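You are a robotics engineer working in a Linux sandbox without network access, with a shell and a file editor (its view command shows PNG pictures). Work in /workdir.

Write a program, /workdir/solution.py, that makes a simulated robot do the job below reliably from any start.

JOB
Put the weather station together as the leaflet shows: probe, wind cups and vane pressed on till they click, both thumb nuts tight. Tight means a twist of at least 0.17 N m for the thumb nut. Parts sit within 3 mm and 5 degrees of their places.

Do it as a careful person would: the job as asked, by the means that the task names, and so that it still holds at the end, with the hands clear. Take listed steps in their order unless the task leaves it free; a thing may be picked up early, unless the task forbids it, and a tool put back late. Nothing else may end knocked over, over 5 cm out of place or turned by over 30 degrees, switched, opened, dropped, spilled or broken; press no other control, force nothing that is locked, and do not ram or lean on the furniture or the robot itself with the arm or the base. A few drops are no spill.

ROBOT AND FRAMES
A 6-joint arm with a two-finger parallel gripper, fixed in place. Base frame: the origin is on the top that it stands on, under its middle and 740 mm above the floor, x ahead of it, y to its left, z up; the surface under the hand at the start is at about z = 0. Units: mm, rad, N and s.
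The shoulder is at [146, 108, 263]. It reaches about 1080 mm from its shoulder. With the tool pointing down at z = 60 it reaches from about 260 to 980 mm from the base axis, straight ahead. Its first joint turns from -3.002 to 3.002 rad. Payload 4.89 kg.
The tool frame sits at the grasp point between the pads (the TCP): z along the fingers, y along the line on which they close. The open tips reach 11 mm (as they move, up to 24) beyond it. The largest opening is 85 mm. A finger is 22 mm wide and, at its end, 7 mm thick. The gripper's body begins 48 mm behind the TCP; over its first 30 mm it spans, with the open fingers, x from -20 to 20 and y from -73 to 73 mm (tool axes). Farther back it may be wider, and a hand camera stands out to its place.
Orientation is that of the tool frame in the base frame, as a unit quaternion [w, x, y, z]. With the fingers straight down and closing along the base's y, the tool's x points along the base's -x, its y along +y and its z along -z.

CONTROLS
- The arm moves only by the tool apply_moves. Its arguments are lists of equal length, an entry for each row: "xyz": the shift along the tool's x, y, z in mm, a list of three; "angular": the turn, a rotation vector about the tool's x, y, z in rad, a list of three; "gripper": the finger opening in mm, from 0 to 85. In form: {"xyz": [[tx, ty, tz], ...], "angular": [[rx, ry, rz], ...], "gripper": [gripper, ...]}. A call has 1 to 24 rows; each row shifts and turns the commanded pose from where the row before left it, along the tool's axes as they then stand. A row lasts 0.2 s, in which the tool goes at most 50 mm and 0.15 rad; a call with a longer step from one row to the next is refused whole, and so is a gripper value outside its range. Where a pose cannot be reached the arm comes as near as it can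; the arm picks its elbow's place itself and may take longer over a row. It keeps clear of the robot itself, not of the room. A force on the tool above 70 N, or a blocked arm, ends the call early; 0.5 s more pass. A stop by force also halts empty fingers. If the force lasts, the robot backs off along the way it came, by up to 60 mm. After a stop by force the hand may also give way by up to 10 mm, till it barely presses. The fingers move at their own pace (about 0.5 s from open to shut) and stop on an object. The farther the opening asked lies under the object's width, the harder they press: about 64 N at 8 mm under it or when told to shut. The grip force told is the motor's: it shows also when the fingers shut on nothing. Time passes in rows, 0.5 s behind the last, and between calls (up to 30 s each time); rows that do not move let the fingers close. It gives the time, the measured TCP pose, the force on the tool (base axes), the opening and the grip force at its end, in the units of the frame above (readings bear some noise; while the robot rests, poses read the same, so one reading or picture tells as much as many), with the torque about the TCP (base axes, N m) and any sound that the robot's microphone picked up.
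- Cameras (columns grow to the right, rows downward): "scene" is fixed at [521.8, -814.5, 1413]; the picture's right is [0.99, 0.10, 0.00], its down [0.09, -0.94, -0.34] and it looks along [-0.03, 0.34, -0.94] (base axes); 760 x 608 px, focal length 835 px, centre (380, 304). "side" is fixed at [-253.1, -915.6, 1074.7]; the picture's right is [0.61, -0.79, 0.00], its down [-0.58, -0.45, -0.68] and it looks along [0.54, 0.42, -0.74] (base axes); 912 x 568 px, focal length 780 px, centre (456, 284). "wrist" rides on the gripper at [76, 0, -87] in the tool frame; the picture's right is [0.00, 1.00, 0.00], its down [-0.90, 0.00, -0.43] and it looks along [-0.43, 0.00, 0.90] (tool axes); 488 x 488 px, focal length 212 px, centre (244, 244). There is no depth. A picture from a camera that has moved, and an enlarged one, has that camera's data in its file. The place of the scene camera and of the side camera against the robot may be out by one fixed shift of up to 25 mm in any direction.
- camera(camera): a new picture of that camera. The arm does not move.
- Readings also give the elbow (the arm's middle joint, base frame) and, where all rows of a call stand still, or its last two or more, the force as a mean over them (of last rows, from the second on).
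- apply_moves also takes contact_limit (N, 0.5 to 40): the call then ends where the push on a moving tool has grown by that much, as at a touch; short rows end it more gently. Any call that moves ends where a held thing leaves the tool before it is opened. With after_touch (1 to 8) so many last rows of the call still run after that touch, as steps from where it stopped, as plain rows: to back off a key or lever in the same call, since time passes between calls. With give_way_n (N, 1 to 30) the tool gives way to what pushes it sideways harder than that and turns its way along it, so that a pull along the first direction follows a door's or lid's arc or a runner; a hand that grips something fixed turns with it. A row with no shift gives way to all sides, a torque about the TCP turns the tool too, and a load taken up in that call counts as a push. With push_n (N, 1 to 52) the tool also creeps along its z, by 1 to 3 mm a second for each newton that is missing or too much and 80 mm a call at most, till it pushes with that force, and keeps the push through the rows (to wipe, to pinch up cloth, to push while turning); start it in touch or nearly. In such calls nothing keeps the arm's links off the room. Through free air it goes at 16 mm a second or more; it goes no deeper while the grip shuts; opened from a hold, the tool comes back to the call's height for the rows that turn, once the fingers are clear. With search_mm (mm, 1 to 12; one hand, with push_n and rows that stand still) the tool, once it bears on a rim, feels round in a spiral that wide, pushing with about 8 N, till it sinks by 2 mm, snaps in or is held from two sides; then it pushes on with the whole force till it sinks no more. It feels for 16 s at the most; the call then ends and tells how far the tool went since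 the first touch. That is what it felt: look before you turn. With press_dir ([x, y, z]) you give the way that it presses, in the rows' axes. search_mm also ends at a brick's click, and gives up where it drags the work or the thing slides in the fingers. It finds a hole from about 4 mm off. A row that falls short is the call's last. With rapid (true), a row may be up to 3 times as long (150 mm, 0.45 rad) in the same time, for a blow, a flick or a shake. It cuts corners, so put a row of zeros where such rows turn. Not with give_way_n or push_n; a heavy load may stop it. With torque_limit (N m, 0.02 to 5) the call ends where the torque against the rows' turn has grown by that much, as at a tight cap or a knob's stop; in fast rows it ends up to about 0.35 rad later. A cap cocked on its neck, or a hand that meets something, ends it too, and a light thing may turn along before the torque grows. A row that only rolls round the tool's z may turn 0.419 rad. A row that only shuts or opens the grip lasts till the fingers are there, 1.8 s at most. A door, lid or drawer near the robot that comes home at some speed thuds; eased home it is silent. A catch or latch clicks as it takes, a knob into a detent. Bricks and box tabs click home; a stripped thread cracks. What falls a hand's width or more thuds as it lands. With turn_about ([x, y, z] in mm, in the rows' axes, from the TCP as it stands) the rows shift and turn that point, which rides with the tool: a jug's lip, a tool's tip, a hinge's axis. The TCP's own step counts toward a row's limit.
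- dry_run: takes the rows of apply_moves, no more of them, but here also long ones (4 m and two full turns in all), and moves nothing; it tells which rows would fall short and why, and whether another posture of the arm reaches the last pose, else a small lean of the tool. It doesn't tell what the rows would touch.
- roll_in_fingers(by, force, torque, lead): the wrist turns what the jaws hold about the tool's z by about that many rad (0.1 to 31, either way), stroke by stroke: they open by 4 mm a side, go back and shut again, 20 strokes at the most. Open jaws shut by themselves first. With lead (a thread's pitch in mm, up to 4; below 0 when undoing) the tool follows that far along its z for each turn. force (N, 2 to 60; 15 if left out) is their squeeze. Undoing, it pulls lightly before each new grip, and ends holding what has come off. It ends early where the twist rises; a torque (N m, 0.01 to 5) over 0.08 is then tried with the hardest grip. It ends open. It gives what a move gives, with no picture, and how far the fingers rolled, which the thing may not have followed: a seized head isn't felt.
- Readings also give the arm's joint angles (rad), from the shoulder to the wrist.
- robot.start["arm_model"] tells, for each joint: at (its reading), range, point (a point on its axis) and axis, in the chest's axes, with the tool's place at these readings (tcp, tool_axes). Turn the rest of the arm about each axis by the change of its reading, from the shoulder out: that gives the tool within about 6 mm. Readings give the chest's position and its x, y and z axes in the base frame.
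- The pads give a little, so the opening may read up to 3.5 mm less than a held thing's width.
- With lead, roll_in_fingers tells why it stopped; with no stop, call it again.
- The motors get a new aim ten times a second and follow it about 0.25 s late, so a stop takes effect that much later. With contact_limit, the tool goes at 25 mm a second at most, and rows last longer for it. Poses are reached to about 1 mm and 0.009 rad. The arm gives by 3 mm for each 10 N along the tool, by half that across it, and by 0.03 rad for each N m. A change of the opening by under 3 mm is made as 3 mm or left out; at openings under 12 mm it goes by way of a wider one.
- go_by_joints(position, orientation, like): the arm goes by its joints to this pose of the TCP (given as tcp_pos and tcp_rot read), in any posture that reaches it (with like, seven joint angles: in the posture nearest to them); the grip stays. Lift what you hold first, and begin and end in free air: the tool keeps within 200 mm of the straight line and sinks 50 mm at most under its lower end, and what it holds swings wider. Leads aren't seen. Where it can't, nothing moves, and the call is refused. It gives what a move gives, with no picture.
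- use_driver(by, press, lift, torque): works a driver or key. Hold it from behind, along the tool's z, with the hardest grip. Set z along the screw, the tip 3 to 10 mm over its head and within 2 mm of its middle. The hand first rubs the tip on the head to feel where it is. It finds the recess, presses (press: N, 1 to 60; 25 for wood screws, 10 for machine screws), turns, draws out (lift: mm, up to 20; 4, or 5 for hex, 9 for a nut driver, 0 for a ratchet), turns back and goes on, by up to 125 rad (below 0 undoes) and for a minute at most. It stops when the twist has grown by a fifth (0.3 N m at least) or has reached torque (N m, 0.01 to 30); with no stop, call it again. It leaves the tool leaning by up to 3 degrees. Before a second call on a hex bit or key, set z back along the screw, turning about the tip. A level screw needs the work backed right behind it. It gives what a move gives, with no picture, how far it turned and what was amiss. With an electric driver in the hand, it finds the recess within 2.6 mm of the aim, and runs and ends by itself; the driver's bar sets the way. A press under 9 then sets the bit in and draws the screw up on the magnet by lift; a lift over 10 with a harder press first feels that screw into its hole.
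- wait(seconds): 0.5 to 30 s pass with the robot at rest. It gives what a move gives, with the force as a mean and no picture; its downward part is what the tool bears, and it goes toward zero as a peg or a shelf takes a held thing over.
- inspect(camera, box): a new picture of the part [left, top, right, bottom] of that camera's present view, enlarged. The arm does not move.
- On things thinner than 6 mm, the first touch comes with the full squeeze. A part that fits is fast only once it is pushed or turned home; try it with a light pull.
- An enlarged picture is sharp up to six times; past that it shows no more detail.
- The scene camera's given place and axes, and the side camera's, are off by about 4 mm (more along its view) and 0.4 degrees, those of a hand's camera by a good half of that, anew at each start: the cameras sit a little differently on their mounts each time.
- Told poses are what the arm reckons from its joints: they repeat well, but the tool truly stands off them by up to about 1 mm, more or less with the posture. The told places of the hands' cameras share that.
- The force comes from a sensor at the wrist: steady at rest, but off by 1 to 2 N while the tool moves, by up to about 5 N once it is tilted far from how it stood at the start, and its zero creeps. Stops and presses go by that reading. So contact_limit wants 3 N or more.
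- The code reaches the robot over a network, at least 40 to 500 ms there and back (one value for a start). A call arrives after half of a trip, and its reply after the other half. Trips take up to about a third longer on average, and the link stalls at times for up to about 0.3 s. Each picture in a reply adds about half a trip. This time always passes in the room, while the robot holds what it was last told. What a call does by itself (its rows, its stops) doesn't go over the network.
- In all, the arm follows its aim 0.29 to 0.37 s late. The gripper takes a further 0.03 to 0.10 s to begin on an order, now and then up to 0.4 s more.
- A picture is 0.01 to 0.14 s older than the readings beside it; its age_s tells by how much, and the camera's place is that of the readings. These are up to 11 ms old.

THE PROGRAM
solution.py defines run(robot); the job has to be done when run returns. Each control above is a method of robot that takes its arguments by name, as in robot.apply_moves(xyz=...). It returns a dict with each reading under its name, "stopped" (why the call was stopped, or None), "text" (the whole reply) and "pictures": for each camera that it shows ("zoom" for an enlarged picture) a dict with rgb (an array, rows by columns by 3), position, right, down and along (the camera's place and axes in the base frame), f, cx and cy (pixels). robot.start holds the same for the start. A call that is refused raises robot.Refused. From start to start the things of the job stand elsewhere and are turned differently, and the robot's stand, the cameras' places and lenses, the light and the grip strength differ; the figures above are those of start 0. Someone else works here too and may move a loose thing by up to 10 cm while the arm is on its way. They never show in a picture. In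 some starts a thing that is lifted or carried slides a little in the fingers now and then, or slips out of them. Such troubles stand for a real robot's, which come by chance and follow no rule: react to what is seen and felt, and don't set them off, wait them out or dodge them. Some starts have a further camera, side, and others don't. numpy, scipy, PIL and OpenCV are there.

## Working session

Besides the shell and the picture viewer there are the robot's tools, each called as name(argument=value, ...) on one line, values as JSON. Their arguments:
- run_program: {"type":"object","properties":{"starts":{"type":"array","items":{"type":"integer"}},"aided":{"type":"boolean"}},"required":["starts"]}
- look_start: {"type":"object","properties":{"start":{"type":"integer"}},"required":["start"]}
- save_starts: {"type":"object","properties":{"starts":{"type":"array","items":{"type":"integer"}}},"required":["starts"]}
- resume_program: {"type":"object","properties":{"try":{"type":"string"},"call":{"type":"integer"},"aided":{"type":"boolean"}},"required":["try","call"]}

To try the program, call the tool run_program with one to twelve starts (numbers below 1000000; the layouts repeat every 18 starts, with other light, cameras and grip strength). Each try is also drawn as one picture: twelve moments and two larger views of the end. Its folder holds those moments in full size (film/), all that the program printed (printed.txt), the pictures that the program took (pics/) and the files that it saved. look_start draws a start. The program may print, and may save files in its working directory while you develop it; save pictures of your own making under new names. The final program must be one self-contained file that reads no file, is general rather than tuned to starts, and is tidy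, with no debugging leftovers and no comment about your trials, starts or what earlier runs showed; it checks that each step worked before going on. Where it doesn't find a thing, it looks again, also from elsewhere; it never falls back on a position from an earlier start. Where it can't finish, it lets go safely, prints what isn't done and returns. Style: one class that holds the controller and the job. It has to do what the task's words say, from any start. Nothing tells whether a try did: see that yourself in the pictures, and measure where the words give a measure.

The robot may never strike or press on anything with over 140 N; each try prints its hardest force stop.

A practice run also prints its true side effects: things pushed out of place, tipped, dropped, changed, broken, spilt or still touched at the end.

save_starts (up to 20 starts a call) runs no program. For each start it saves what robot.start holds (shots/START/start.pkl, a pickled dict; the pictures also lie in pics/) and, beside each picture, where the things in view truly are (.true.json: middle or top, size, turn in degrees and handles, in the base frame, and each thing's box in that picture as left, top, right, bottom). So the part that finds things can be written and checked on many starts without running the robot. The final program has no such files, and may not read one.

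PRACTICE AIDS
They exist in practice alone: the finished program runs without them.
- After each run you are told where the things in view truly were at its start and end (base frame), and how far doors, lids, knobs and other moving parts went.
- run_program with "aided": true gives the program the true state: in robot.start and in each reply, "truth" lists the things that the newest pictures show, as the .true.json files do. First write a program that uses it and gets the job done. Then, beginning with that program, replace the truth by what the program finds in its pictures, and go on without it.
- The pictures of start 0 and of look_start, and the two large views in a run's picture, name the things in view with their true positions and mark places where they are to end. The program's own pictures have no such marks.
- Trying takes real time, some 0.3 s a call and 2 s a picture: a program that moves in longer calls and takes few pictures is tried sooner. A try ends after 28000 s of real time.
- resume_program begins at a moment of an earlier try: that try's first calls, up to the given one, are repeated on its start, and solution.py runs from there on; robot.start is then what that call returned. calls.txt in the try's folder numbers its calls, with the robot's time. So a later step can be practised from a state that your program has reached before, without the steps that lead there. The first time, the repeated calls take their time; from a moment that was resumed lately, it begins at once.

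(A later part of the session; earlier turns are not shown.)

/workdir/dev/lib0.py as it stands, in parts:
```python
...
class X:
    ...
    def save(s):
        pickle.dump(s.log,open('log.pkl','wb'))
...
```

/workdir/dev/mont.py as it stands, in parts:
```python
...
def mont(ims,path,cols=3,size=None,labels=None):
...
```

View /workdir/runs/061_start272/film.png

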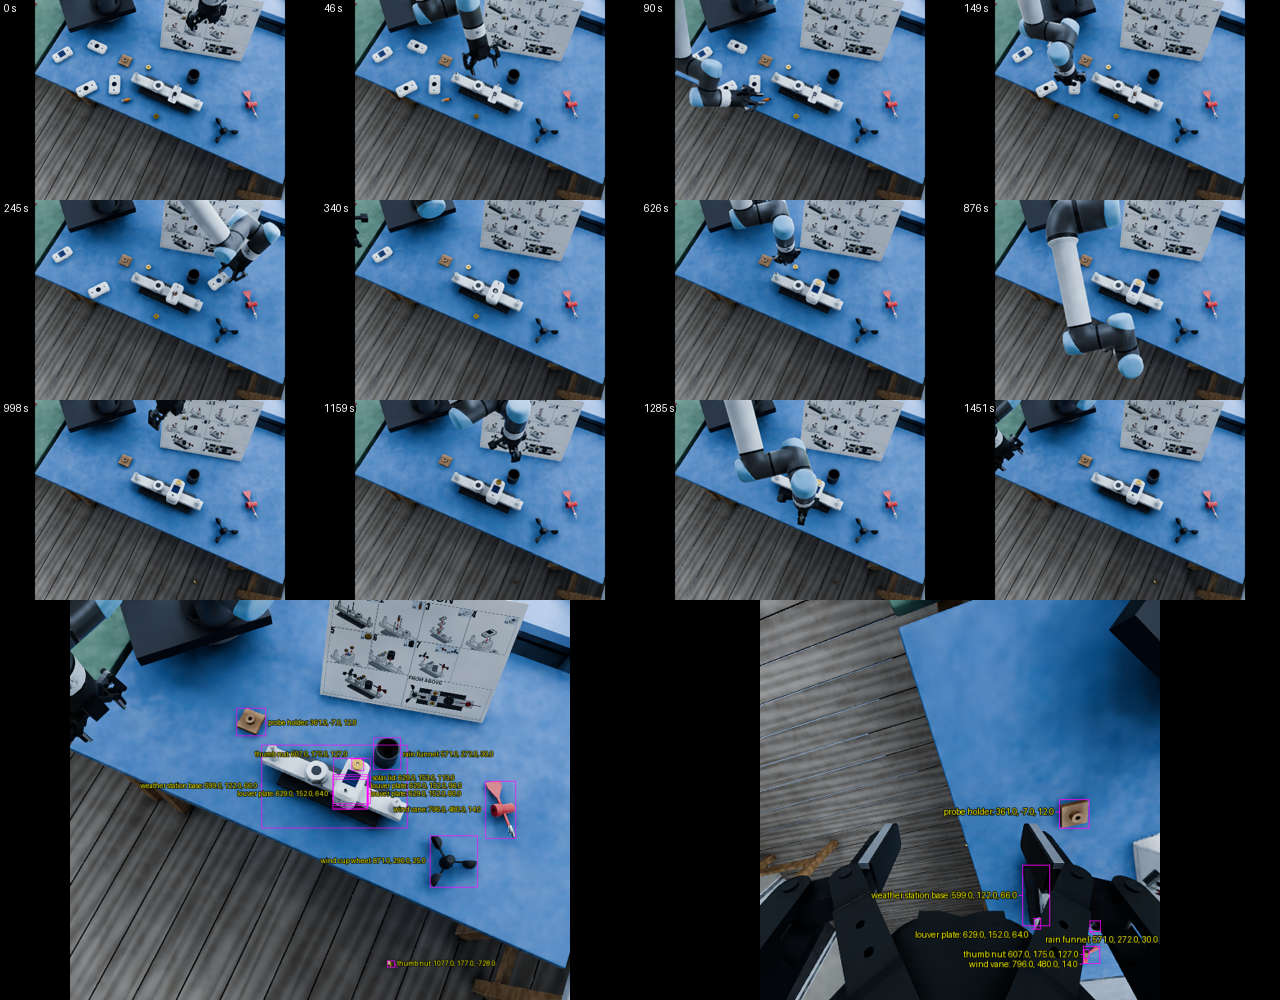

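```bash
cd /workdir; cat > dev/ends.py <<'E'
import sys,glob,re,json
from PIL import Image, ImageDraw
import numpy as np
run=sys.argv[1]; starts=sys.argv[2:] or [d.split('start')[1] for d in sorted(glob.glob(f'runs/{run}_start*'))]
tiles=[]
for s in starts:
    d=f'runs/{run}_start{s}'
    f=sorted(glob.glob(d+'/film/*.png'))[-1]
    im=Image.open(f).convert('RGB'); a=np.asarray(im).astype(int)
    red=(a[...,0]>a[...,1]+45)&(a[...,0]>a[...,2]+45)&(abs(a[...,1]-a[...,2])<25)
    ys,xs=np.nonzero(red)
    cx,cy=(np.median(xs),np.median(ys)) if len(xs) else (im.width/2,im.height/2)
    r=210
    t=im.crop((int(cx-r),int(cy-r*.75),int(cx+r),int(cy+r*.75))).resize((560,420),Image.LANCZOS)
    ImageDraw.Draw(t).text((4,4),s,fill='yellow'); tiles.append(t)
c=3; W=Image.new('RGB',(560*c,420*((len(tiles)+c-1)//c)))
for k,t in enumerate(tiles): W.paste(t,(560*(k%c),420*(k//c)))
W.save('dev/view/a.png')
E
python3 dev/ends.py 061 268 269 270 271 273 274 275 276 277; ls runs/061_start270/pics | tail -8; ls runs/061_start270/pics | grep true | head
```

```text
470_zoom.json
470_zoom.png
472_zoom.json
472_zoom.png
483_zoom.json
483_zoom.png
502_zoom.json
502_zoom.png
```

View /workdir/dev/view/a.png

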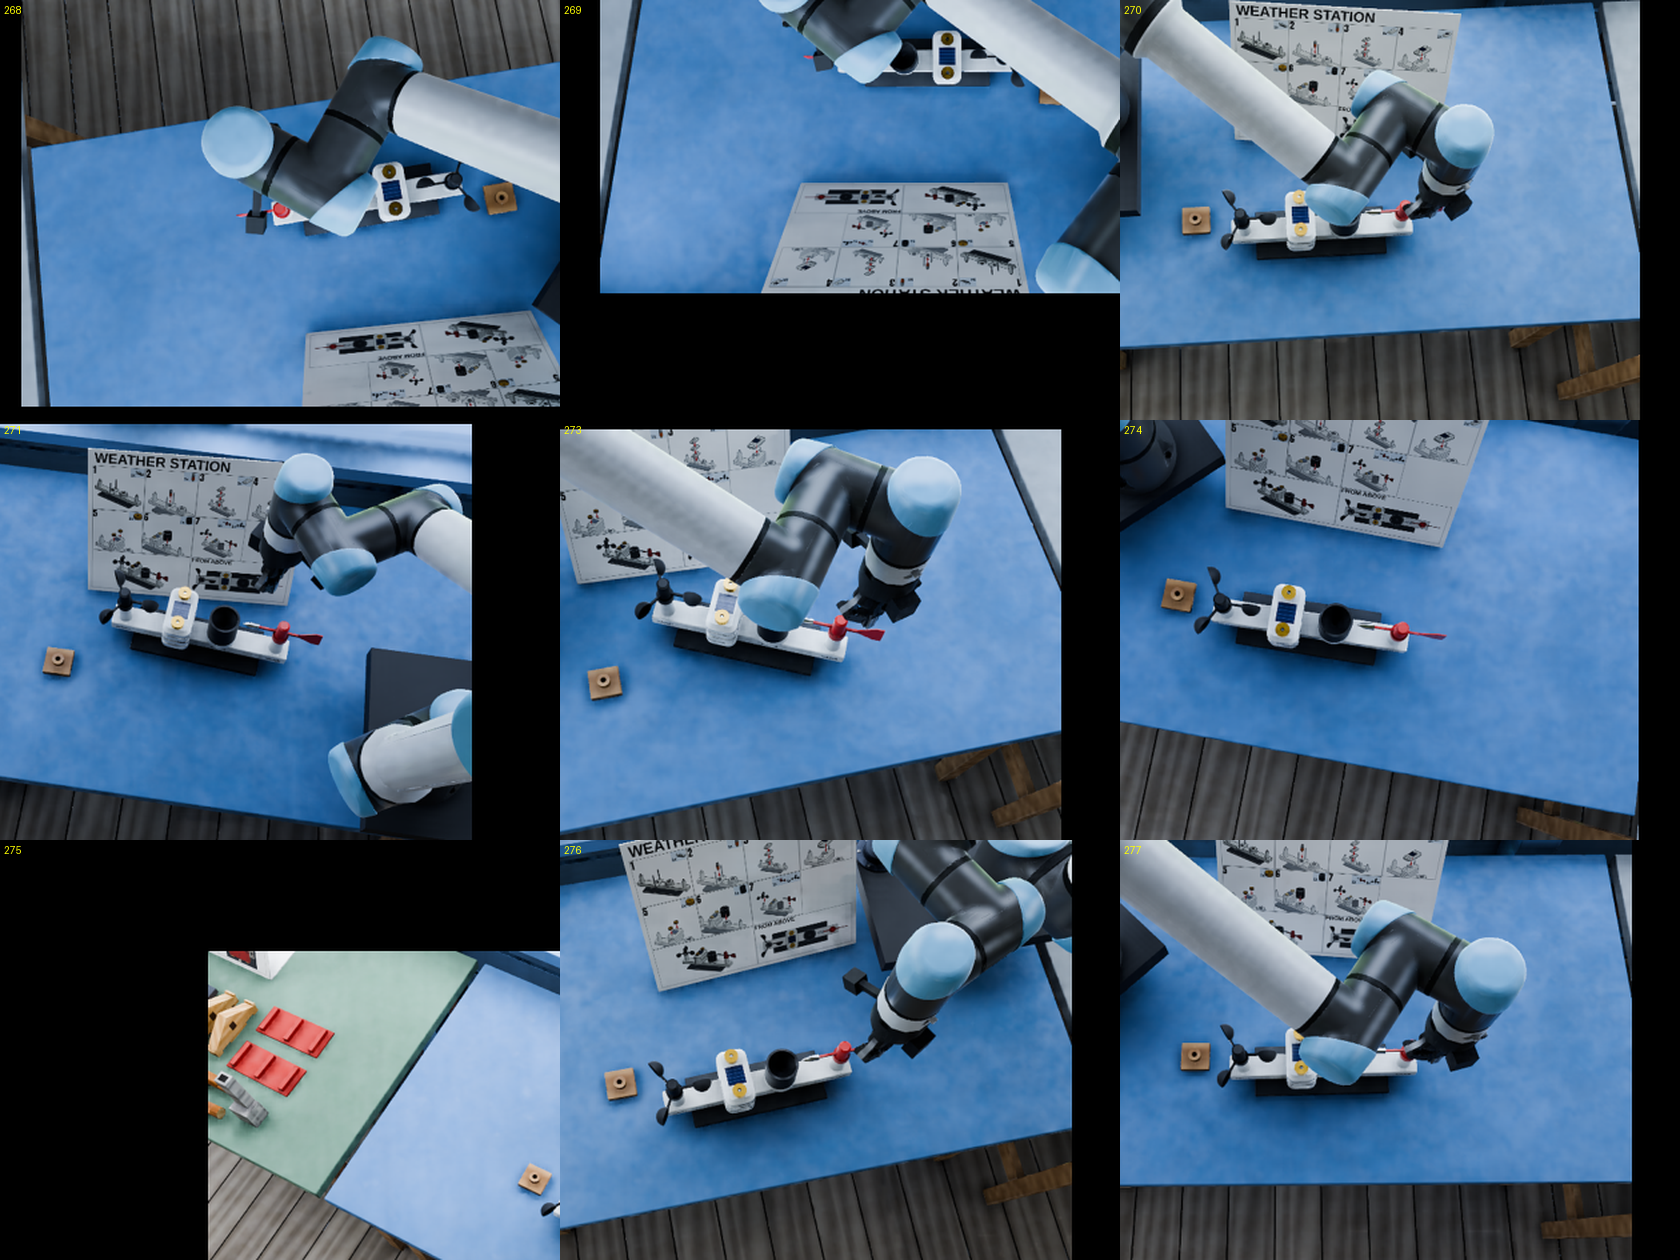

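```bash
cd /workdir; awk '$2>600 && $2<900' runs/061_start272/calls.txt | awk '{printf "%s:%s:%s ", $1,$2,substr($4,1,5)}'; echo; ls runs/061_start272/pics/*.png | xargs -n1 basename | tr '\n' ' '; cat dev/fm.py; cat dev/hooks.py; cat dev/e6.py
```

```text
268:601.5:apply 269:602.4:apply 270:604.3:apply 271:604.4:inspe 272:607.3:apply 273:609.4:apply 274:609.4:camer 275:610.4:inspe 276:614.5:apply 277:616.9:apply 278:616.9:inspe 279:617.9:apply 280:619.3:apply 281:620.2:apply 282:622.1:apply 283:623.0:apply 284:624.3:apply 285:625.6:apply 286:627.3:apply 287:629.0:apply 288:633.3:apply 289:636.4:apply 290:636.5:camer 291:639.3:apply 292:641.2:apply 293:641.3:camer 294:643.7:apply 295:643.8:camer 296:645.5:inspe 297:650.1:apply 298:650.2:inspe 299:680.7:apply 300:685.8:apply 301:685.9:inspe 302:686.9:apply 303:688.3:apply 304:689.4:apply 305:690.3:apply 306:692.0:apply 307:692.8:apply 308:693.7:apply 309:693.8:inspe 310:698.7:apply 311:700.8:apply 312:702.4:apply 313:703.5:apply 314:705.7:apply 315:707.6:apply 316:707.6:camer 317:709.0:inspe 318:711.9:apply 319:712.0:inspe 320:743.7:apply 321:747.0:apply 322:747.1:inspe 323:748.1:apply 324:749.4:apply 325:750.3:apply 326:752.0:apply 327:752.9:apply 328:753.8:apply 329:753.9:inspe 330:787.1:apply 331:789.2:apply 332:790.9:apply 333:792.0:apply 334:794.1:apply 335:796.0:apply 336:796.1:camer 337:797.2:inspe 338:800.0:apply 339:800.0:inspe 340:808.5:apply 341:811.0:apply 342:811.1:inspe 343:812.0:apply 344:813.4:apply 345:814.5:apply 346:815.6:apply 347:816.7:apply 348:817.6:apply 349:819.3:apply 350:820.2:apply 351:821.4:apply 352:822.6:apply 353:824.1:apply 354:825.8:apply 355:830.9:apply 356:834.8:apply 357:834.8:camer 358:838.0:apply 359:839.9:apply 360:840.0:camer 361:841.2:inspe 362:844.2:apply 363:844.3:inspe 364:876.0:apply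 365:881.5:apply 366:882.6:apply 367:882.8:inspe 368:883.8:apply 369:885.2:apply 370:886.3:apply 371:887.3:apply 372:888.4:apply 373:889.5:apply 374:890.6:apply 375:891.5:apply 376:893.2:apply 377:894.1:apply 378:895.2:apply 379:895.2:inspe 
000_scene.png 000_side.png 000_wrist.png 002_scene.png 003_scene.png 006_scene.png 009_wrist.png 012_zoom.png 014_zoom.png 017_zoom.png 019_zoom.png 022_zoom.png 024_zoom.png 027_zoom.png 029_zoom.png 032_zoom.png 035_wrist.png 038_wrist.png 039_zoom.png 043_zoom.png 053_zoom.png 057_zoom.png 060_zoom.png 080_zoom.png 084_wrist.png 085_zoom.png 088_zoom.png 097_zoom.png 100_zoom.png 102_zoom.png 114_zoom.png 118_wrist.png 119_zoom.png 122_zoom.png 130_wrist.png 133_wrist.png 134_zoom.png 138_zoom.png 151_zoom.png 160_wrist.png 161_zoom.png 166_zoom.png 174_zoom.png 177_zoom.png 179_zoom.png 186_zoom.png 189_wrist.png 190_zoom.png 194_zoom.png 201_zoom.png 203_zoom.png 205_zoom.png 217_zoom.png 221_wrist.png 222_zoom.png 225_zoom.png 232_zoom.png 236_zoom.png 238_zoom.png 249_zoom.png 253_wrist.png 254_zoom.png 257_zoom.png 265_zoom.png 268_zoom.png 270_zoom.png 281_zoom.png 311_zoom.png 314_wrist.png 315_zoom.png 318_zoom.png 331_wrist.png 334_wrist.png 336_wrist.png 337_zoom.png 339_zoom.png 343_zoom.png 351_zoom.png 358_wrist.png 359_zoom.png 361_zoom.png 365_zoom.png 372_zoom.png 380_wrist.png 381_zoom.png 383_zoom.png 386_zoom.png 402_wrist.png 405_wrist.png 406_zoom.png 408_zoom.png 413_zoom.png 425_zoom.png 433_wrist.png 434_zoom.png 436_zoom.png 440_zoom.png 452_zoom.png 461_wrist.png 462_scene.png 464_scene.png 467_wrist.png 470_wrist.png 472_wrist.png 474_wrist.png 476_wrist.png 478_wrist.png 480_wrist.png 482_wrist.png 484_wrist.png 486_wrist.png 489_wrist.png 491_wrist.png 493_wrist.png 495_wrist.png 498_wrist.png 500_wrist.png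 503_wrist.png 508_wrist.png 509_scene.png 511_scene.png 514_wrist.png 517_wrist.png 519_wrist.png 521_wrist.png 523_wrist.png 524_zoom.png 526_zoom.png 528_wrist.png 530_wrist.png 532_wrist.png 535_wrist.png 537_wrist.png 539_wrist.png 541_wrist.png 543_wrist.png 545_wrist.png 548_wrist.png 550_wrist.png 553_wrist.png 558_wrist.png 559_scene.png 561_scene.png 564_wrist.png 567_wrist.png 569_wrist.png 571_wrist.png 573_wrist.png 574_zoom.png 576_zoom.png 578_wrist.png 580_wrist.png 582_wrist.png 584_wrist.png 587_wrist.png 589_wrist.png 591_wrist.png 593_wrist.png 595_wrist.png 598_wrist.png 600_wrist.png 603_wrist.png 608_wrist.png 609_scene.png 611_scene.png 614_wrist.png 617_wrist.png 619_wrist.png 621_wrist.png 623_wrist.png 624_zoom.png 626_zoom.png 628_wrist.png 630_wrist.png 632_wrist.png 634_wrist.png 636_wrist.png 639_wrist.png 641_wrist.png 643_wrist.png 645_wrist.png 648_wrist.png 650_wrist.png 653_wrist.png import sys,glob,cv2; sys.path.insert(0,'/workdir/dev'); from mont import mont
ims=[]
for spec in sys.argv[3:]:
    run,st,ks=spec.split(':'); d=glob.glob(f'/workdir/runs/{int(run):03d}_start{st}')[0]
    ims+=[cv2.imread(f'{d}/fit{int(k):03d}.jpg') for k in ks.split(',')]
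mont([i[...,::-1] for i in ims if i is not None],'/workdir/dev/view/a.png',int(sys.argv[1]),int(sys.argv[2]))


# ================= dev hooks
import pickle, time, os
np.set_printoptions(suppress=True)
_fit=fit_edges; _N=[0]; _LOG=[]
def fit_edges(views,solids,locate,spread,slack):
    v,share=_fit(views,solids,locate,spread,slack)
    import inspect as _i
    who=_i.stack()[1].function
    if _i.stack()[2].function=='measure_among' and len(_i.stack()[2].frame.f_locals['starts'])>1 and who=='measure': return v,share
    for view in views[:4]:
        frame,cam=locate(v,view); w=SimpleNamespace(**{**vars(view),'frame':cam})
        im=view.rgb.copy(); s=visible_edges(w,solids,frame); m=match_edges(w,solids,frame,.5)
        for p,q,wt,sc in zip(s.pixels,m.pixels,m.weight,m.scale):
            ok=wt>.1 and norm(p-q)/sc<max(.3,1/sc)
            cv2.circle(im,tuple((p*8).astype(int)),10,(0,255,0) if ok else (255,0,255),-1,cv2.LINE_AA,3)
        cv2.putText(im,f'{_N[0]} {who} {share:.2f}',(4,16),0,.55,(255,255,0),2)
        cv2.imwrite(f'fit{_N[0]:03d}.jpg',im[...,::-1]); _N[0]+=1
    log(f'  fit{_N[0]-1} {who} {share:.2f}',np.round(v[:3],2),np.round(v[3:6],3),np.round(v[6:],3) if len(v)>6 else '')
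    return v,share
def log(*a):
    with open('log.txt','a') as f: print(*a,file=f)
class Spy:
    def __init__(s,r): s._r=r; s.start=r.start; s.Refused=r.Refused; s.n=0; s.last=r.start
    def __getattr__(s,name):
        f=getattr(s._r,name)
        def g(**k):
            r=f(**k); s.n+=1; s.last=r
            if name not in('camera','inspect'):
                o={a:b for a,b in k.items() if a not in('xyz','angular','gripper')}
                if r.get('stopped') or 'heard' in r or name!='apply_moves':
                    log(f"  #{s.n} t{r.get('t')} {name} {o} z{r.get('tcp_pos')} F{r.get('ft_force')} T{r.get('torque')} w{r.get('gripper_width')} stop={str(r.get('stopped')).replace('the force on the tool changed by as much as was asked','TOUCH').split(';')[0]}",{a:b for a,b in r.items() if a not in KNOWN and not a.startswith('stopped')})
            return r
        return g
KNOWN={'t','tcp_pos','tcp_rot','ft_force','torque','gripper_width','gripper_force','joint angles','elbow',"joints allow a turn about the tool's z of",'stopped','text','pictures','truth','chest position','chest axes'}
def truths(A,kind):
    T=A.robot.last.get('truth') or []
    if isinstance(T,dict): T=T['things']
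    return [(t['centre'],t['yaw'],t['tilt']) for t in T if t['name'].split()[-1]==kind]
def keep(A,name):
    A.ncall=A.robot.n; d={k:v for k,v in vars(A).items() if k not in('robot','troubles') and not callable(v)}
    pickle.dump(d,open(f'state_{name}.pkl','wb')); log('STATE',name,'call',A.robot.n)
def begin(robot):
    if 'scene' in robot.start.get('pictures',{}) and robot.start.get('t',1)==0: return Assembler(Spy(robot)),None
    run_,name=open('/workdir/dev/resume.txt').read().split()
    A=Assembler.__new__(Assembler); vars(A).update(pickle.load(open(f'/workdir/runs/{run_}/state_{name}.pkl','rb'))); A.robot=Spy(robot); A.troubles=(RuntimeError,ValueError,robot.Refused); A.robot.n=A.ncall if hasattr(A,'ncall') else 0
    return A,name

_among=Assembler.measure_among
def measure_among(self,thing,views,starts,slack):
    ok=_among(self,thing,views,starts,slack)
    if len(starts)>1:
        def among(): fit_edges([altered(v,hiders=v.hiders+shape_of(*[b for b in self.built() if apart(b.frame,thing.frame)>4])) for v in views],PARTS[thing.kind].shape,lambda v,seen:(thing.frame,seen.frame),(FIXED,)*3,1)
        among(); log('  among',round(thing.score,2),'lean',np.degrees(lean_of(thing.frame)).round(1))
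    return ok
Assembler.measure_among=measure_among


# full job with logging; FAST skips the run-down of the nuts
FAST=True
def _wrap(name):
    f=getattr(Assembler,name)
    def g(self,*a,**k):
        t0=time.time()
        if name=='fit': keep(self,f's{self.done}')
        if name!='measure_held': log(f'>{name}',*[getattr(x,'name',getattr(x,'kind',x if isinstance(x,str) else '')) for x in a],f'#{self.robot.n}')
        try: r=f(self,*a,**k)
        except Exception as e:
            log(f'!{name}',repr(e)[:200],'tcp',self.tool[:3,3].round(),'F',self.force); raise
        if name=='check_part': log('  seen',(inverse(self.station.frame)@r.frame)[:3,3].round(1),np.degrees(yaw_of(self.fitted[-1].frame)).round(1),*(['lean',np.degrees(lean_of(r.frame)).round(1),[t[2] for t in truths(self,'probe')]] if r.kind=='probe' else []),'fast',self.fitted[-1].fast)
        if name=='find': log('  at',middle_of(r).round(),'r',norm((middle_of(r)-SHOULDER)[:2]).round())
        if name=='pick': log('  width',self.width,'lean',np.degrees(PI-lean_of(self.tool)).round())
        if name=='set_on': log('  height',(inverse(self.station.frame@a[1])@self.held_thing().frame)[:3,3].round(1))
        if name=='measure_held' and 'truth' in self.robot.start:
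            h=self.held_thing(); T=sorted(truths(self,h.kind),key=lambda t:norm(middle_of(h)-t[0]))[:1]
            if T: log('  held',h.kind,round(float(self.held.score),2),'err',(middle_of(h)-T[0][0]).round(1),'lean',np.degrees(lean_of(h.frame)).round(1),T[0][2])
        if name=='feel_top': log('  top',round(r,2))
        if name=='check_leaflet' and self.leaflet: log('  leaflet',self.leaflet.frame[:2,3].round(1),np.degrees(yaw_of(self.leaflet.frame)).round(1))
        if name=='prepare': log('  station',self.station.frame[:3,3].round(1),np.degrees(yaw_of(self.station.frame)).round(2),[(t.kind,middle_of(t)[:2].round().tolist(),round(float(t.score),2)) for t in self.things+[self.leaflet] if t])
        if name in('fit','prepare'): log(f'  real {time.time()-t0:.0f}')
        return r
    setattr(Assembler,name,g)
for _n in 'measure_held slide_station prepare fit find pick put_down set_on check_station press check_part press_home feel_top tighten recover survey drag uncover calibrate check_leaflet clear_shoulder slide put_leaflet_back make_way'.split():
    if hasattr(Assembler,_n): _wrap(_n)
def run(robot):
    A,at=begin(robot)
    if FAST:
        for i,s in enumerate(STEPS):
            if s.kind=='nut': STEPS[i]=altered(s,fastening=None,seat=raised(s.seat,s.rest),rest=0,rise=s.rise-s.rest)
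    if at: A.prepare=lambda:None
    try: A.work()
    except Exception:
        import traceback; log(traceback.format_exc()[-900:]); print('CRASH')
    if 'truth' in robot.start:
        A.robot.camera(camera='scene'); T=A.robot.last['truth']; T=T['things'] if isinstance(T,dict) else T
        log('TRUTH',[(t['name'].split()[-1],t['tilt']) for t in T if t['tilt']])
```

```bash
cd /workdir; cat > dev/pm.py <<'E'
import sys,glob,cv2; sys.path.insert(0,'/workdir/dev'); from mont import mont
d=glob.glob(f'/workdir/runs/{sys.argv[1]}')[0]; a,b=int(sys.argv[2]),int(sys.argv[3]); ims=[]
for f in sorted(glob.glob(d+'/pics/*.png')):
    n=f.split('/')[-1]
    if a<=int(n[:3])<=b:
        im=cv2.resize(cv2.imread(f),(400,400)); cv2.putText(im,n[:-4],(4,24),0,.9,(0,255,255),2); ims.append(im[...,::-1])
mont(ims,'/workdir/dev/view/a.png',int(sys.argv[4]),int(sys.argv[5]))
E
python3 dev/pm.py 061_start272 314 461 8 210; awk '$1>379 && $1<402' runs/061_start272/calls.txt | awk '{printf "%s:%s:%s ", $1,$2,substr($4,1,5)}'
```

```text
380:901.2:apply 381:903.1:apply 382:905.0:apply 383:906.7:apply 384:907.7:apply 385:911.4:apply 386:913.3:apply 387:913.4:camer 388:914.6:inspe 389:917.2:apply 390:917.2:inspe 391:925.9:apply 392:930.4:apply 393:930.5:inspe 394:931.4:apply 395:932.9:apply 396:933.9:apply 397:935.1:apply 398:936.2:apply 399:937.3:apply 400:938.4:apply 401:939.3:apply 
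```

View /workdir/dev/view/a.png

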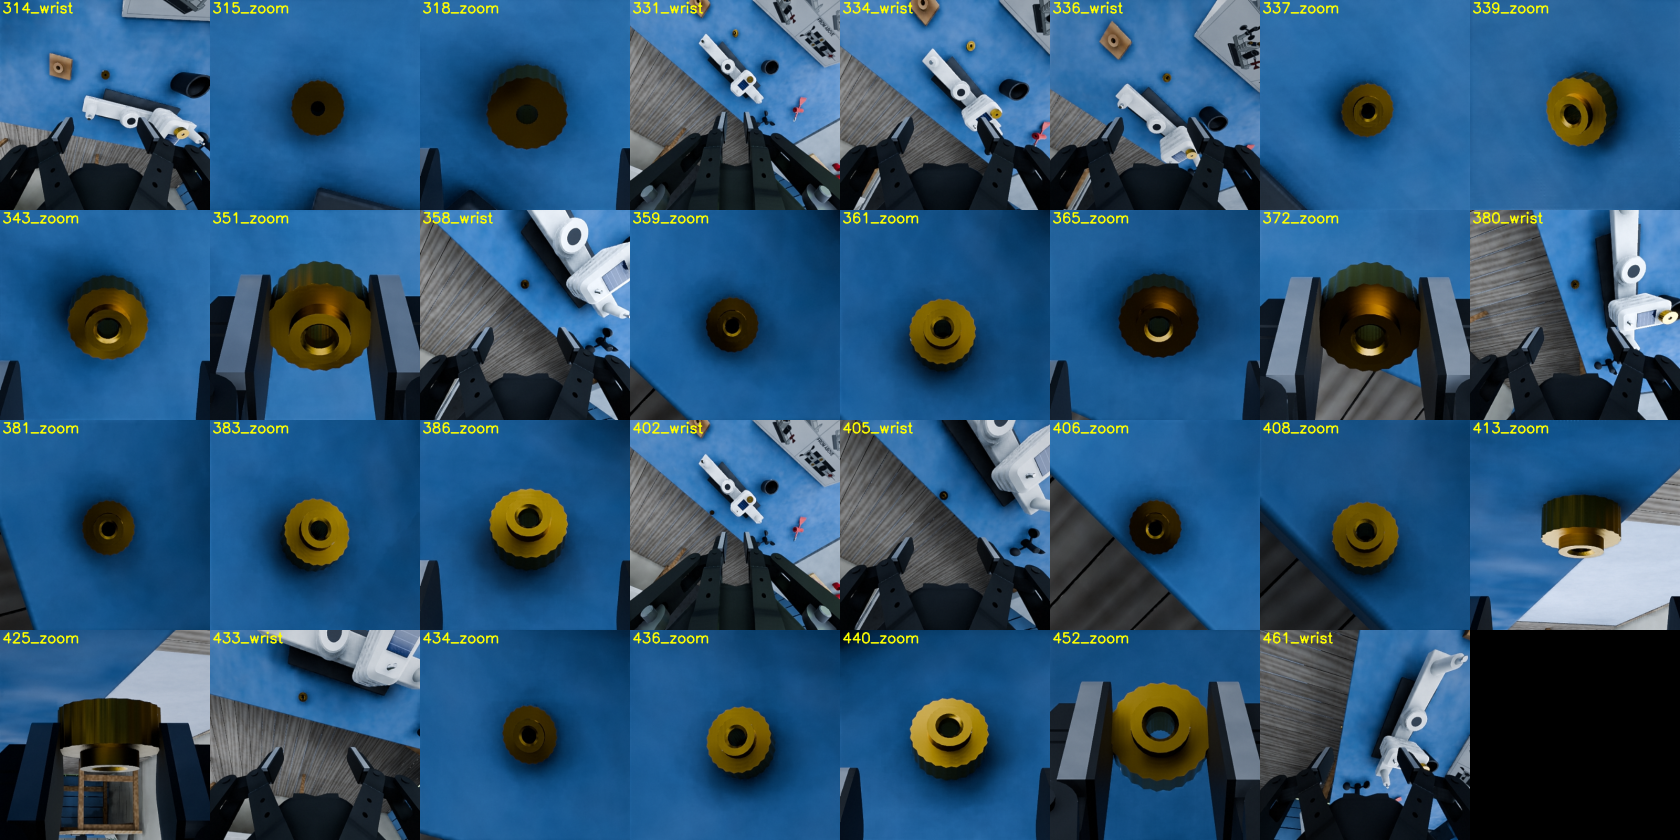

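```bash
cd /workdir; cat dev/t_fall.py; cat dev/drop.py; cat dev/fun.py; cat dev/load.py; cat dev/sm.py
```

```text
# dry test: can a part that has fallen anywhere be brought to its seat?
exec(open('/workdir/dev/t_plan.py').read().split("if __name__")[0])
import random
class Dry2(Dry):
    def measure_held(s): pass
    def pick(s,thing,plan):
        s.opening=s.width=plan.opening
        if not s.travel(backed(thing.frame@plan.grasp,APPROACH)):
            s.mishaps.append(thing.frame@plan.grasp); raise RuntimeError('noway')
        s.things=[o for o in s.things if o is not thing]; s.held=thing_at(thing.kind,inverse(plan.grasp)); s.opening=s.width=PARTS[thing.kind].width
    def let_go(s):
        t=Assembler.let_go(s); m=PARTS[t.kind]
        if abs(lean_of(t.frame)-LEANING)<.1:
            s.out.append('lean'); t.frame=pose(middle_of(t)*(1,1,0)+unit(t.frame[:3,2]*(1,1,0))*-30,Z*yaw_of(t.frame))
        else: t.frame=raised(t.frame,4); s.out.append('park%.0f'%np.degrees(lean_of(t.frame)))
        return t
rng=np.random.default_rng(int(sys.argv[2]))
for L in eval(sys.argv[1]):
  for k in eval(sys.argv[3]):
    A=setup(L); A.__class__=Dry2; st=STEPS[k]; m=PARTS[st.kind]; A.out=[]; t0=time.time()
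    for s in STEPS[:k+1]:
        c=[t for t in A.things if t.kind==s.kind]
        if c: t=min(c,key=lambda t:remoteness(middle_of(t))); A.things=[o for o in A.things if o is not t]; A.overview.bare |= cv2.dilate(outline(A.overview, t).astype(np.uint8), np.ones((19, 19))) > 0
        if s is not st: A.fitted.append(thing_at(s.kind,s.seat))
    src=middle_of(t); dst=carry(A.station.frame,st.seat[:3,3]); rests=m.falls or m.rests
    for _ in range(500):
        p=(src+(dst-src)*rng.random()+rng.normal(0,50,3))*(1,1,0); rest=rests[rng.integers(len(rests))]
        f=pose(p,Z*rng.random()*7)@pose(-carry(rest,m.middle)*(1,1,0))@rest
        pts=carry(f,m.points)
        if clearance(np.c_[pts,0*pts[:,0]],A.obstacles())>1 and A.bare_table(p,m.radius)>.5: break
    t=thing_at(st.kind,f); A.things.append(t); A.fallen=st.kind; ok=False
    for r in range(7):
        try:
            if not A.look_down_at(np.append(middle_of(t)[:2],8),270,[A.station]): A.out.append('NOLOOK')
            if A.plan(t,A.seats(st),st.rise): ok=True; break
            if pl:=A.plan(t,A.resting_places(t.kind),0): A.pick(t,pl); A.put_down(st); t=A.things[-1]
            elif A.drag(t): A.out.append('drag')
            else: A.uncover(t); A.out.append('uncover')
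        except RuntimeError as e:
            A.out.append(str(e)[:25])
            if A.held: break
    print(L,st.kind,'%.0f'%np.degrees(lean_of(f)),carry(inverse(A.station.frame),p)[:2].round(),'OK' if ok else 'FAIL',*A.out,f'{time.time()-t0:.0f}s',flush=True)


# dev: lets the held thing fall at a random moment of its first carry
DROPS=lambda A,rng: rng.random()<.55
_send=Assembler.send; _travel=Assembler.travel; _D={}
def travel(self,goal):
    if self.held and self.done not in _D and apart(self.tool,goal)>100:
        rng=np.random.default_rng(int(abs(self.station.frame[0,3])*1000)+self.done); _D[self.done]=DROPS(self,rng)
        if _D[self.done]: self._drop=rng.random()
    return _travel(self,goal)
def send(self,*poses,**o):
    u=getattr(self,'_drop',None)
    if u is None or len(poses)<4: return _send(self,*poses,**o)
    self._drop=None
    d=np.cumsum([apart(a,b) for a,b in zip((self.tool,)+poses,poses)]); k=int(np.searchsorted(d,u*d[-1]))
    _send(self,*poses[:k+1]); was=self.opening
    log('DROP',self.held.kind,'u',round(u,2),'at',carry(inverse(self.station.frame),middle_of(self.held_thing())).round())
    self.set_fingers(min(85,PARTS[self.held.kind].width+14)); self.set_fingers(was)
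    raise RuntimeError('DROPPED')
Assembler.travel=travel; Assembler.send=send


# dev: funnel only; it is first toppled
STEPS[:]=[STEPS[7]]+STEPS[:7]+STEPS[8:]
_fit1=Assembler.fit
def fit(self,step):
    if self.done: raise RuntimeError('END')
    _fit1(self,step)
Assembler.fit=fit
_cs=cone_share
def cone_share(v,f):
    r=_cs(v,f); log('  cone',r); cv2.imwrite(f'cone{_N[0]:03d}.jpg',cv2.putText(v.rgb[...,::-1].copy(),str(r)[:4],(4,20),0,.8,(0,255,255),2)); _N[0]+=1; return r
_bring=Assembler.bring; _fm=Assembler.find_mouth; _S={'n':0}
def bring(self,step,thing):
    _S['n']+=1; mode=1+int(self.station.frame[0,3]>400)
    if _S['n']==1:
        log('DROP mode',mode)
        plan=self.plan(thing,self.parking('funnel',[(on_side(29+12),0)]),0); self.pick(thing,plan)
        self.travel(raised(self.holding_at(plan.target),25)); self.send(raised(self.tool,-45),contact_limit=4); t=self.let_go(); self.note_fall(t); raise RuntimeError('DROPPED')
    if _S['n']==2 and mode:
        thing.frame=thing.frame@overturned(60); log('DROP flipped')
        if mode==1:
            plan=self.plan(thing,self.parking('funnel',[(pose(Z*3),0)]),0); self.pick(thing,plan)
            self.travel(raised(self.holding_at(plan.target),25)); self.send(raised(self.tool,-45),contact_limit=4); t=self.let_go(); self.note_fall(t); raise RuntimeError('DROPPED')
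    return _bring(self,step,thing)
Assembler.bring=bring
import sys,pickle,json,glob,time,os
os.environ['OPENBLAS_NUM_THREADS']='1'
for _f in sorted(glob.glob('/workdir/dev/src/*.py')): exec(compile(open(_f).read(),_f,'exec'))
sys.path.insert(0,'/workdir/dev'); from mont import mont
NAMES={'base':'station'}
def truth(s):
    T={}
    for k in range(s%18,54,18):
      for f in glob.glob(f'/workdir/shots/{k}/pics/*.true.json'):
        for t in json.load(open(f))['things']:
            n=t['name'].split()[-1]; t['kind']=NAMES.get(n,n)
            if not any(o['kind']==t['kind'] and norm(np.array(o['centre'])-t['centre'])<5 for o in T.values()): T[(n,tuple(t['centre']))]=t
    return list(T.values())
def start(s): return pickle.load(open(f'/workdir/shots/{s}/start.pkl','rb'))
def draw(view,things):
    im=view.rgb.copy()
    for t in things:
        for b in PARTS[t.kind].shape:
            cv2.polylines(im,[cv2.convexHull((project(view,carry(t.frame,corners(b)))*8).astype(np.int32))],True,(255,255,0),1,cv2.LINE_AA,3)
        cv2.putText(im,f"{t.kind[:3]}{getattr(t,'score',0)*100:.0f}",tuple((project(view,middle_of(t))+(8,-8)).astype(int)),0,.45,(255,0,255),1)
    return im
def overlay(view,solids,frame,reach=.5):
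    im=view.rgb.copy(); s=visible_edges(view,solids,frame); m=match_edges(view,solids,frame,reach)
    for p,q,w,sc in zip(s.pixels,m.pixels,m.weight,m.scale):
        ok=w>.1 and norm(p-q)/sc<max(.3,1/sc)
        cv2.circle(im,tuple((p*8).astype(int)),10,(0,255,0) if ok else (255,0,255),-1,cv2.LINE_AA,3)
    return im

def pic_of(run,k):
    """the program's picture behind overlay k"""
    d=f'/workdir/runs/{run}'; o=cv2.resize(cv2.imread(f'{d}/fit{k:03d}.jpg'),(48,48),interpolation=cv2.INTER_AREA).astype(float)
    if d not in _TH: _TH[d]={f:cv2.resize(cv2.imread(f),(48,48),interpolation=cv2.INTER_AREA) for f in glob.glob(d+'/pics/*.png')}
    f=min(_TH[d],key=lambda f:np.median(np.abs(_TH[d][f]-o))+.1*np.abs(_TH[d][f]-o).mean())
    p=json.load(open(f[:-4]+'.json')); p['rgb']=cv2.imread(f)[...,::-1].copy(); return p
_TH={}
def state(run,k): return SimpleNamespace(**pickle.load(open(f'/workdir/runs/{run}/state_s{k}.pkl','rb')))

LOOSE=[k for k in PARTS if k not in('station','leaflet')]
# summary of logs: python3 dev/sm.py RUN
import sys,glob,re
for d in sorted(glob.glob(f'/workdir/runs/{int(sys.argv[1]):03d}_start*')):
    if len(sys.argv)>2 and d.split('start')[-1] not in sys.argv[2:]: continue
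    print('==',d.split('/')[-1]); line=''
    for l in open(d+'/log.txt'):
        w=l.split()
        if not w: continue
        if w[0]=='>fit': print(line); line=w[-2][:6]+w[-1]+':'
        elif w[0][:3]=='fit' and len(w)>2 and w[1]=='among': line+=' f'+w[0][3:]
        elif w[0][:3]=='fit' and len(w)>2: line+=' '+{'refit':'h','measure':''}.get(w[1],w[1][:3])+w[2].lstrip('0').replace('1.00','1')
        elif w[0] in('>put_down','>uncover','>drag','>recover','>survey','>press_home','>tighten','>calibrate','>make_way'): line+=' '+w[0][1:].upper()
        elif w[0]=='>set_on': line+=' |'
        elif w[0][0]=='!' and w[0] not in('!fit',):
            m='['+re.sub(r'RuntimeError\(.','',' '.join(w[1:]))[:70]+']'
            if not line.endswith(m): line+=' '+m
        elif w[0] in('TRUTH','among','height','top','seen','station','real') or (w[0]=='leaflet' and ' '.join(w)[:30] not in globals().setdefault('S',set())):
            if w[0]=='leaflet': S.add(' '.join(w)[:30])
            line+=' '+re.sub(r'\[ ','[',' '.join(w)).split('[(')[0].replace(' fast True','').replace('height','H').replace('real ','t')
        elif w[0]=='DROP': line+='\n   *'+' '.join(w)
        elif w[0]=='width': line+=f' L{w[-1][:-2]}'
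        elif 'heard' in l: line+=' '+re.search(r"'heard': '([^']*)",l).group(1).upper()
        elif w[0].startswith('Traceback') or 'Error' in w[0]: line+=' CRASH '+l.strip()[:100]
    print(line)
```

```bash
cd /workdir; ls; ls shots | tr '\n' ' '; ls runs | awk -F_ '{print $1}' | uniq -c | tail -22 | tr '\n' ' '; df -h . | tail -1
```

```text
__pycache__
dev
pics
runs
shots
solution.py
start0
0 1 10 11 12 13 14 15 16 17 18 19 2 20 21 22 23 24 25 26 27 28 29 3 30 31 32 33 34 35 36 37 38 39 4 40 41 42 43 44 45 46 47 48 49 5 50 51 52 53 6 7 8 9       1 040       8 041       1 042       8 043       2 044       2 045       1 046       2 047       2 048       4 049       1 050       1 051       1 052       4 053       4 054      10 055       1 056      12 057      12 058       6 059       3 060      10 061 /dev/vda        252G   23G   59G  28% /
```

```bash
cd /workdir; for f in runs/0{21,24,25,27,33,38,40,41,43,55,57,58,59,60}_start*/log.txt; do awk -v f=$f '/^>fit/{st=$2" "$3" "$4} /^>(pick|set_on|put_down|check_station|press_home|tighten)/{ph=$1} /left the tool/{split(f,a,"/"); match($0,/z\[[^]]*\]/); print a[2], st, ph, substr($0,RSTART,RLENGTH)}' $f; done 2>/dev/null; grep -c "" /dev/null; ls -d runs/0{21,24,25,27,33,38,40,41,43,55,57,58}_start* | wc -l
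```

```text
024_start69 solar lid #150 >pick z[213.8, -882.2, 68.6]
024_start69 solar lid #150 >pick 
025_start77 wind vane #345 >put_down z[53.0, -788.3, 56.5]
025_start77 wind vane #345 >put_down 
027_start92 louver plate 2 >check_station z[619.0, -3.7, 142.8]
027_start92 louver plate 2 >check_station 
027_start92 louver plate 2 >check_station 
027_start92 louver plate 2 >check_station z[618.8, 318.5, 145.7]
027_start92 louver plate 2 >check_station 
027_start92 louver plate 2 >check_station 
033_start121 thumb nut 1 >check_station z[625.2, 75.0, 168.6]
033_start121 thumb nut 1 >check_station 
033_start121 thumb nut 1 >check_station 
038_start145 louver plate 3 >pick z[851.0, -11.7, 69.9]
038_start145 louver plate 3 >pick 
038_start149 louver plate 2 >check_station z[378.4, -455.8, 198.0]
038_start149 louver plate 2 >check_station 
038_start149 louver plate 2 >check_station 
038_start149 louver plate 2 >check_station z[299.9, -440.7, 158.8]
038_start149 louver plate 2 >check_station 
038_start149 wind vane #401 >put_down z[322.8, -83.3, 166.0]
038_start149 wind vane #401 >put_down 
038_start149 wind vane #401 >pick z[127.7, -753.0, 62.4]
038_start149 wind vane #401 >pick 
038_start172 thumb nut 2 >pick z[760.9, 410.0, 75.2]
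038_start172 thumb nut 2 >pick 
041_start146 thumb nut 2 >check_station z[696.2, 61.1, 204.5]
041_start146 thumb nut 2 >check_station 
041_start146 thumb nut 2 >check_station 
041_start148 thumb nut 1 >check_station z[616.6, 85.7, 75.3]
041_start148 thumb nut 1 >check_station 
041_start148 thumb nut 1 >check_station 
041_start148 thumb nut 1 >check_station z[682.3, 48.7, 64.9]
041_start148 thumb nut 1 >check_station 
041_start148 thumb nut 1 >check_station 
041_start148 thumb nut 2 >pick z[702.0, 24.4, 51.4]
041_start148 thumb nut 2 >pick 
043_start171 solar lid #244 >check_station z[282.7, -256.1, 70.8]
043_start171 solar lid #244 >check_station 
043_start171 solar lid #244 >check_station 
043_start175 thumb nut 2 >pick z[432.3, 234.0, 75.0]
043_start175 thumb nut 2 >pick 
055_start237 louver plate 2 >check_station z[488.7, 200.9, 130.3]
055_start237 thumb nut 2 >check_station z[655.5, 152.4, 74.3]
055_start239 probe #25  >check_station z[172.3, -533.0, 179.1]
055_start239 louver plate 3 >check_station z[362.6, -592.2, 200.7]
055_start243 louver plate 2 >check_station z[417.4, -113.1, 69.7]
055_start243 thumb nut 2 >check_station z[449.9, 110.9, 183.6]
057_start244 louver plate 2 >check_station z[463.9, -137.5, 69.0]
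057_start244 thumb nut 1 >pick z[673.6, -11.2, 74.5]
057_start261 solar lid #264 >check_station z[492.2, -3.5, 200.2]
058_start255 rain funnel #240 >check_station z[773.5, 186.5, 99.5]
058_start258 thumb nut 1 >pick z[420.2, -520.5, 72.9]
058_start260 louver plate 3 >check_station z[443.4, -88.9, 69.6]
058_start263 probe #25  >check_station z[540.8, -25.8, 100.6]
060_start239 rain funnel #25 >check_station z[47.8, -830.1, 205.4]
0
74
```

```bash
cd /workdir; cat dev/t_plan.py
```

```text
exec(open('/workdir/dev/load.py').read())
SC=pickle.load(open('/workdir/dev/scenes.pkl','rb'))
class Fake:
    Refused=KeyError
    def __init__(s,L): s.start=start(L)
class Dry(Assembler):
    def send(self,*poses,**o):
        self.tool=poses[-1]
        if o.get('contact_limit')==3: self.tool=raised(self.tool,10)
        j=joints_for(self.tool)
        if j is None: print('   unreachable',self.tool[:3,3].round())
        else: self.joints=j
        self.width=self.opening
        return o.get('contact_limit')==3
    def measure(self,*a,**k): return True
    def look_closely(self,t): pass
    def calibrate(self): pass
    def check_leaflet(self): self.leaflet_measured=True; return True
def setup(L):
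    A=Dry(Fake(L)); th=[thing_at(t.kind,t.frame.copy()) for t in SC[L]]
    A.station=[t for t in th if t.kind=='station'][0]; A.leaflet=([t for t in th if t.kind=='leaflet']+[None])[0]; A.things=[t for t in th if t.kind in LOOSE]
    if L==9: A.leaflet.frame=pose((337,330,0),Z*np.radians(58))
    if L==4: A.leaflet.frame=pose((20,20,0))@A.leaflet.frame
    if L==9: A.things.append(thing_at('probe',pose((391,-43,7.5),Z*np.radians(32))@spin(X,PI/2)@pose(Z*-23)))
    A.home=A.station.frame[:3,3]; A.overview=make_view(A.robot.start['pictures']['scene']); A.overview.bare=colour_maps(A.overview)['table']>0; A.send(raised(A.tool,100))
    return A
if __name__=='__main__':
  for L in eval(sys.argv[1]):
    A=setup(L); out=[]; t0=time.time()
    for st in STEPS:
        c=[t for t in A.things if t.kind==st.kind]
        if not c: out.append(f'{st.kind}:absent'); continue
        t=min(c,key=lambda t:remoteness(middle_of(t)))
        for k in range(4):
            if not A.look_down_at(np.append(middle_of(t)[:2],8),270,[A.station]): out.append(f'{st.kind}:NOLOOK')
            if lean_of(A.tool)<2.5: out.append(f'{st.kind}:oblique')
            p=A.plan(t,A.seats(st),st.rise)
            if p: break
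            if A.plan(t,A.resting_places(t.kind),0): out.append(f'{st.kind}:PARK'); break
            m=middle_of(t)
            try: ((A.make_way(st,t) and not out.append('WAY')) or A.drag(t) or A.uncover(t) or out.append('UNCOVER')); out.append(f'{st.kind}:DRAG{(middle_of(t)-m)[:2].round()}lean{np.degrees(PI-lean_of(A.tool)):.0f}')
            except RuntimeError as e: out.append(f'{st.kind}:STUCK {e}'); break
        if p:
            A.opening=A.width=p.opening
            if not A.travel(backed(t.frame@p.grasp,APPROACH)): out.append(f'{st.kind}:NOWAY')
            a,b=np.degrees(PI-lean_of(t.frame@p.grasp)),np.degrees(PI-lean_of(p.target@p.grasp))
            if a>7 or b>7: out.append(f'{st.kind}:{a:.0f}/{b:.0f}'+('' if st.kind not in('probe','vane') else '^' if (p.target@p.grasp)[2,0]>0 else 'v'))
        A.things=[o for o in A.things if o is not t]
        if p:
            A.held=thing_at(t.kind,inverse(p.grasp)); A.opening=A.width=PARTS[t.kind].width
            if not A.travel(A.holding_at(raised(p.target,st.rise+15))): out.append(f'{st.kind}:NOCARRY')
            A.held=None
        A.fitted.append(thing_at(st.kind,st.seat))
    print(L,f'{time.time()-t0:.0f}s',' '.join(out),flush=True)
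```

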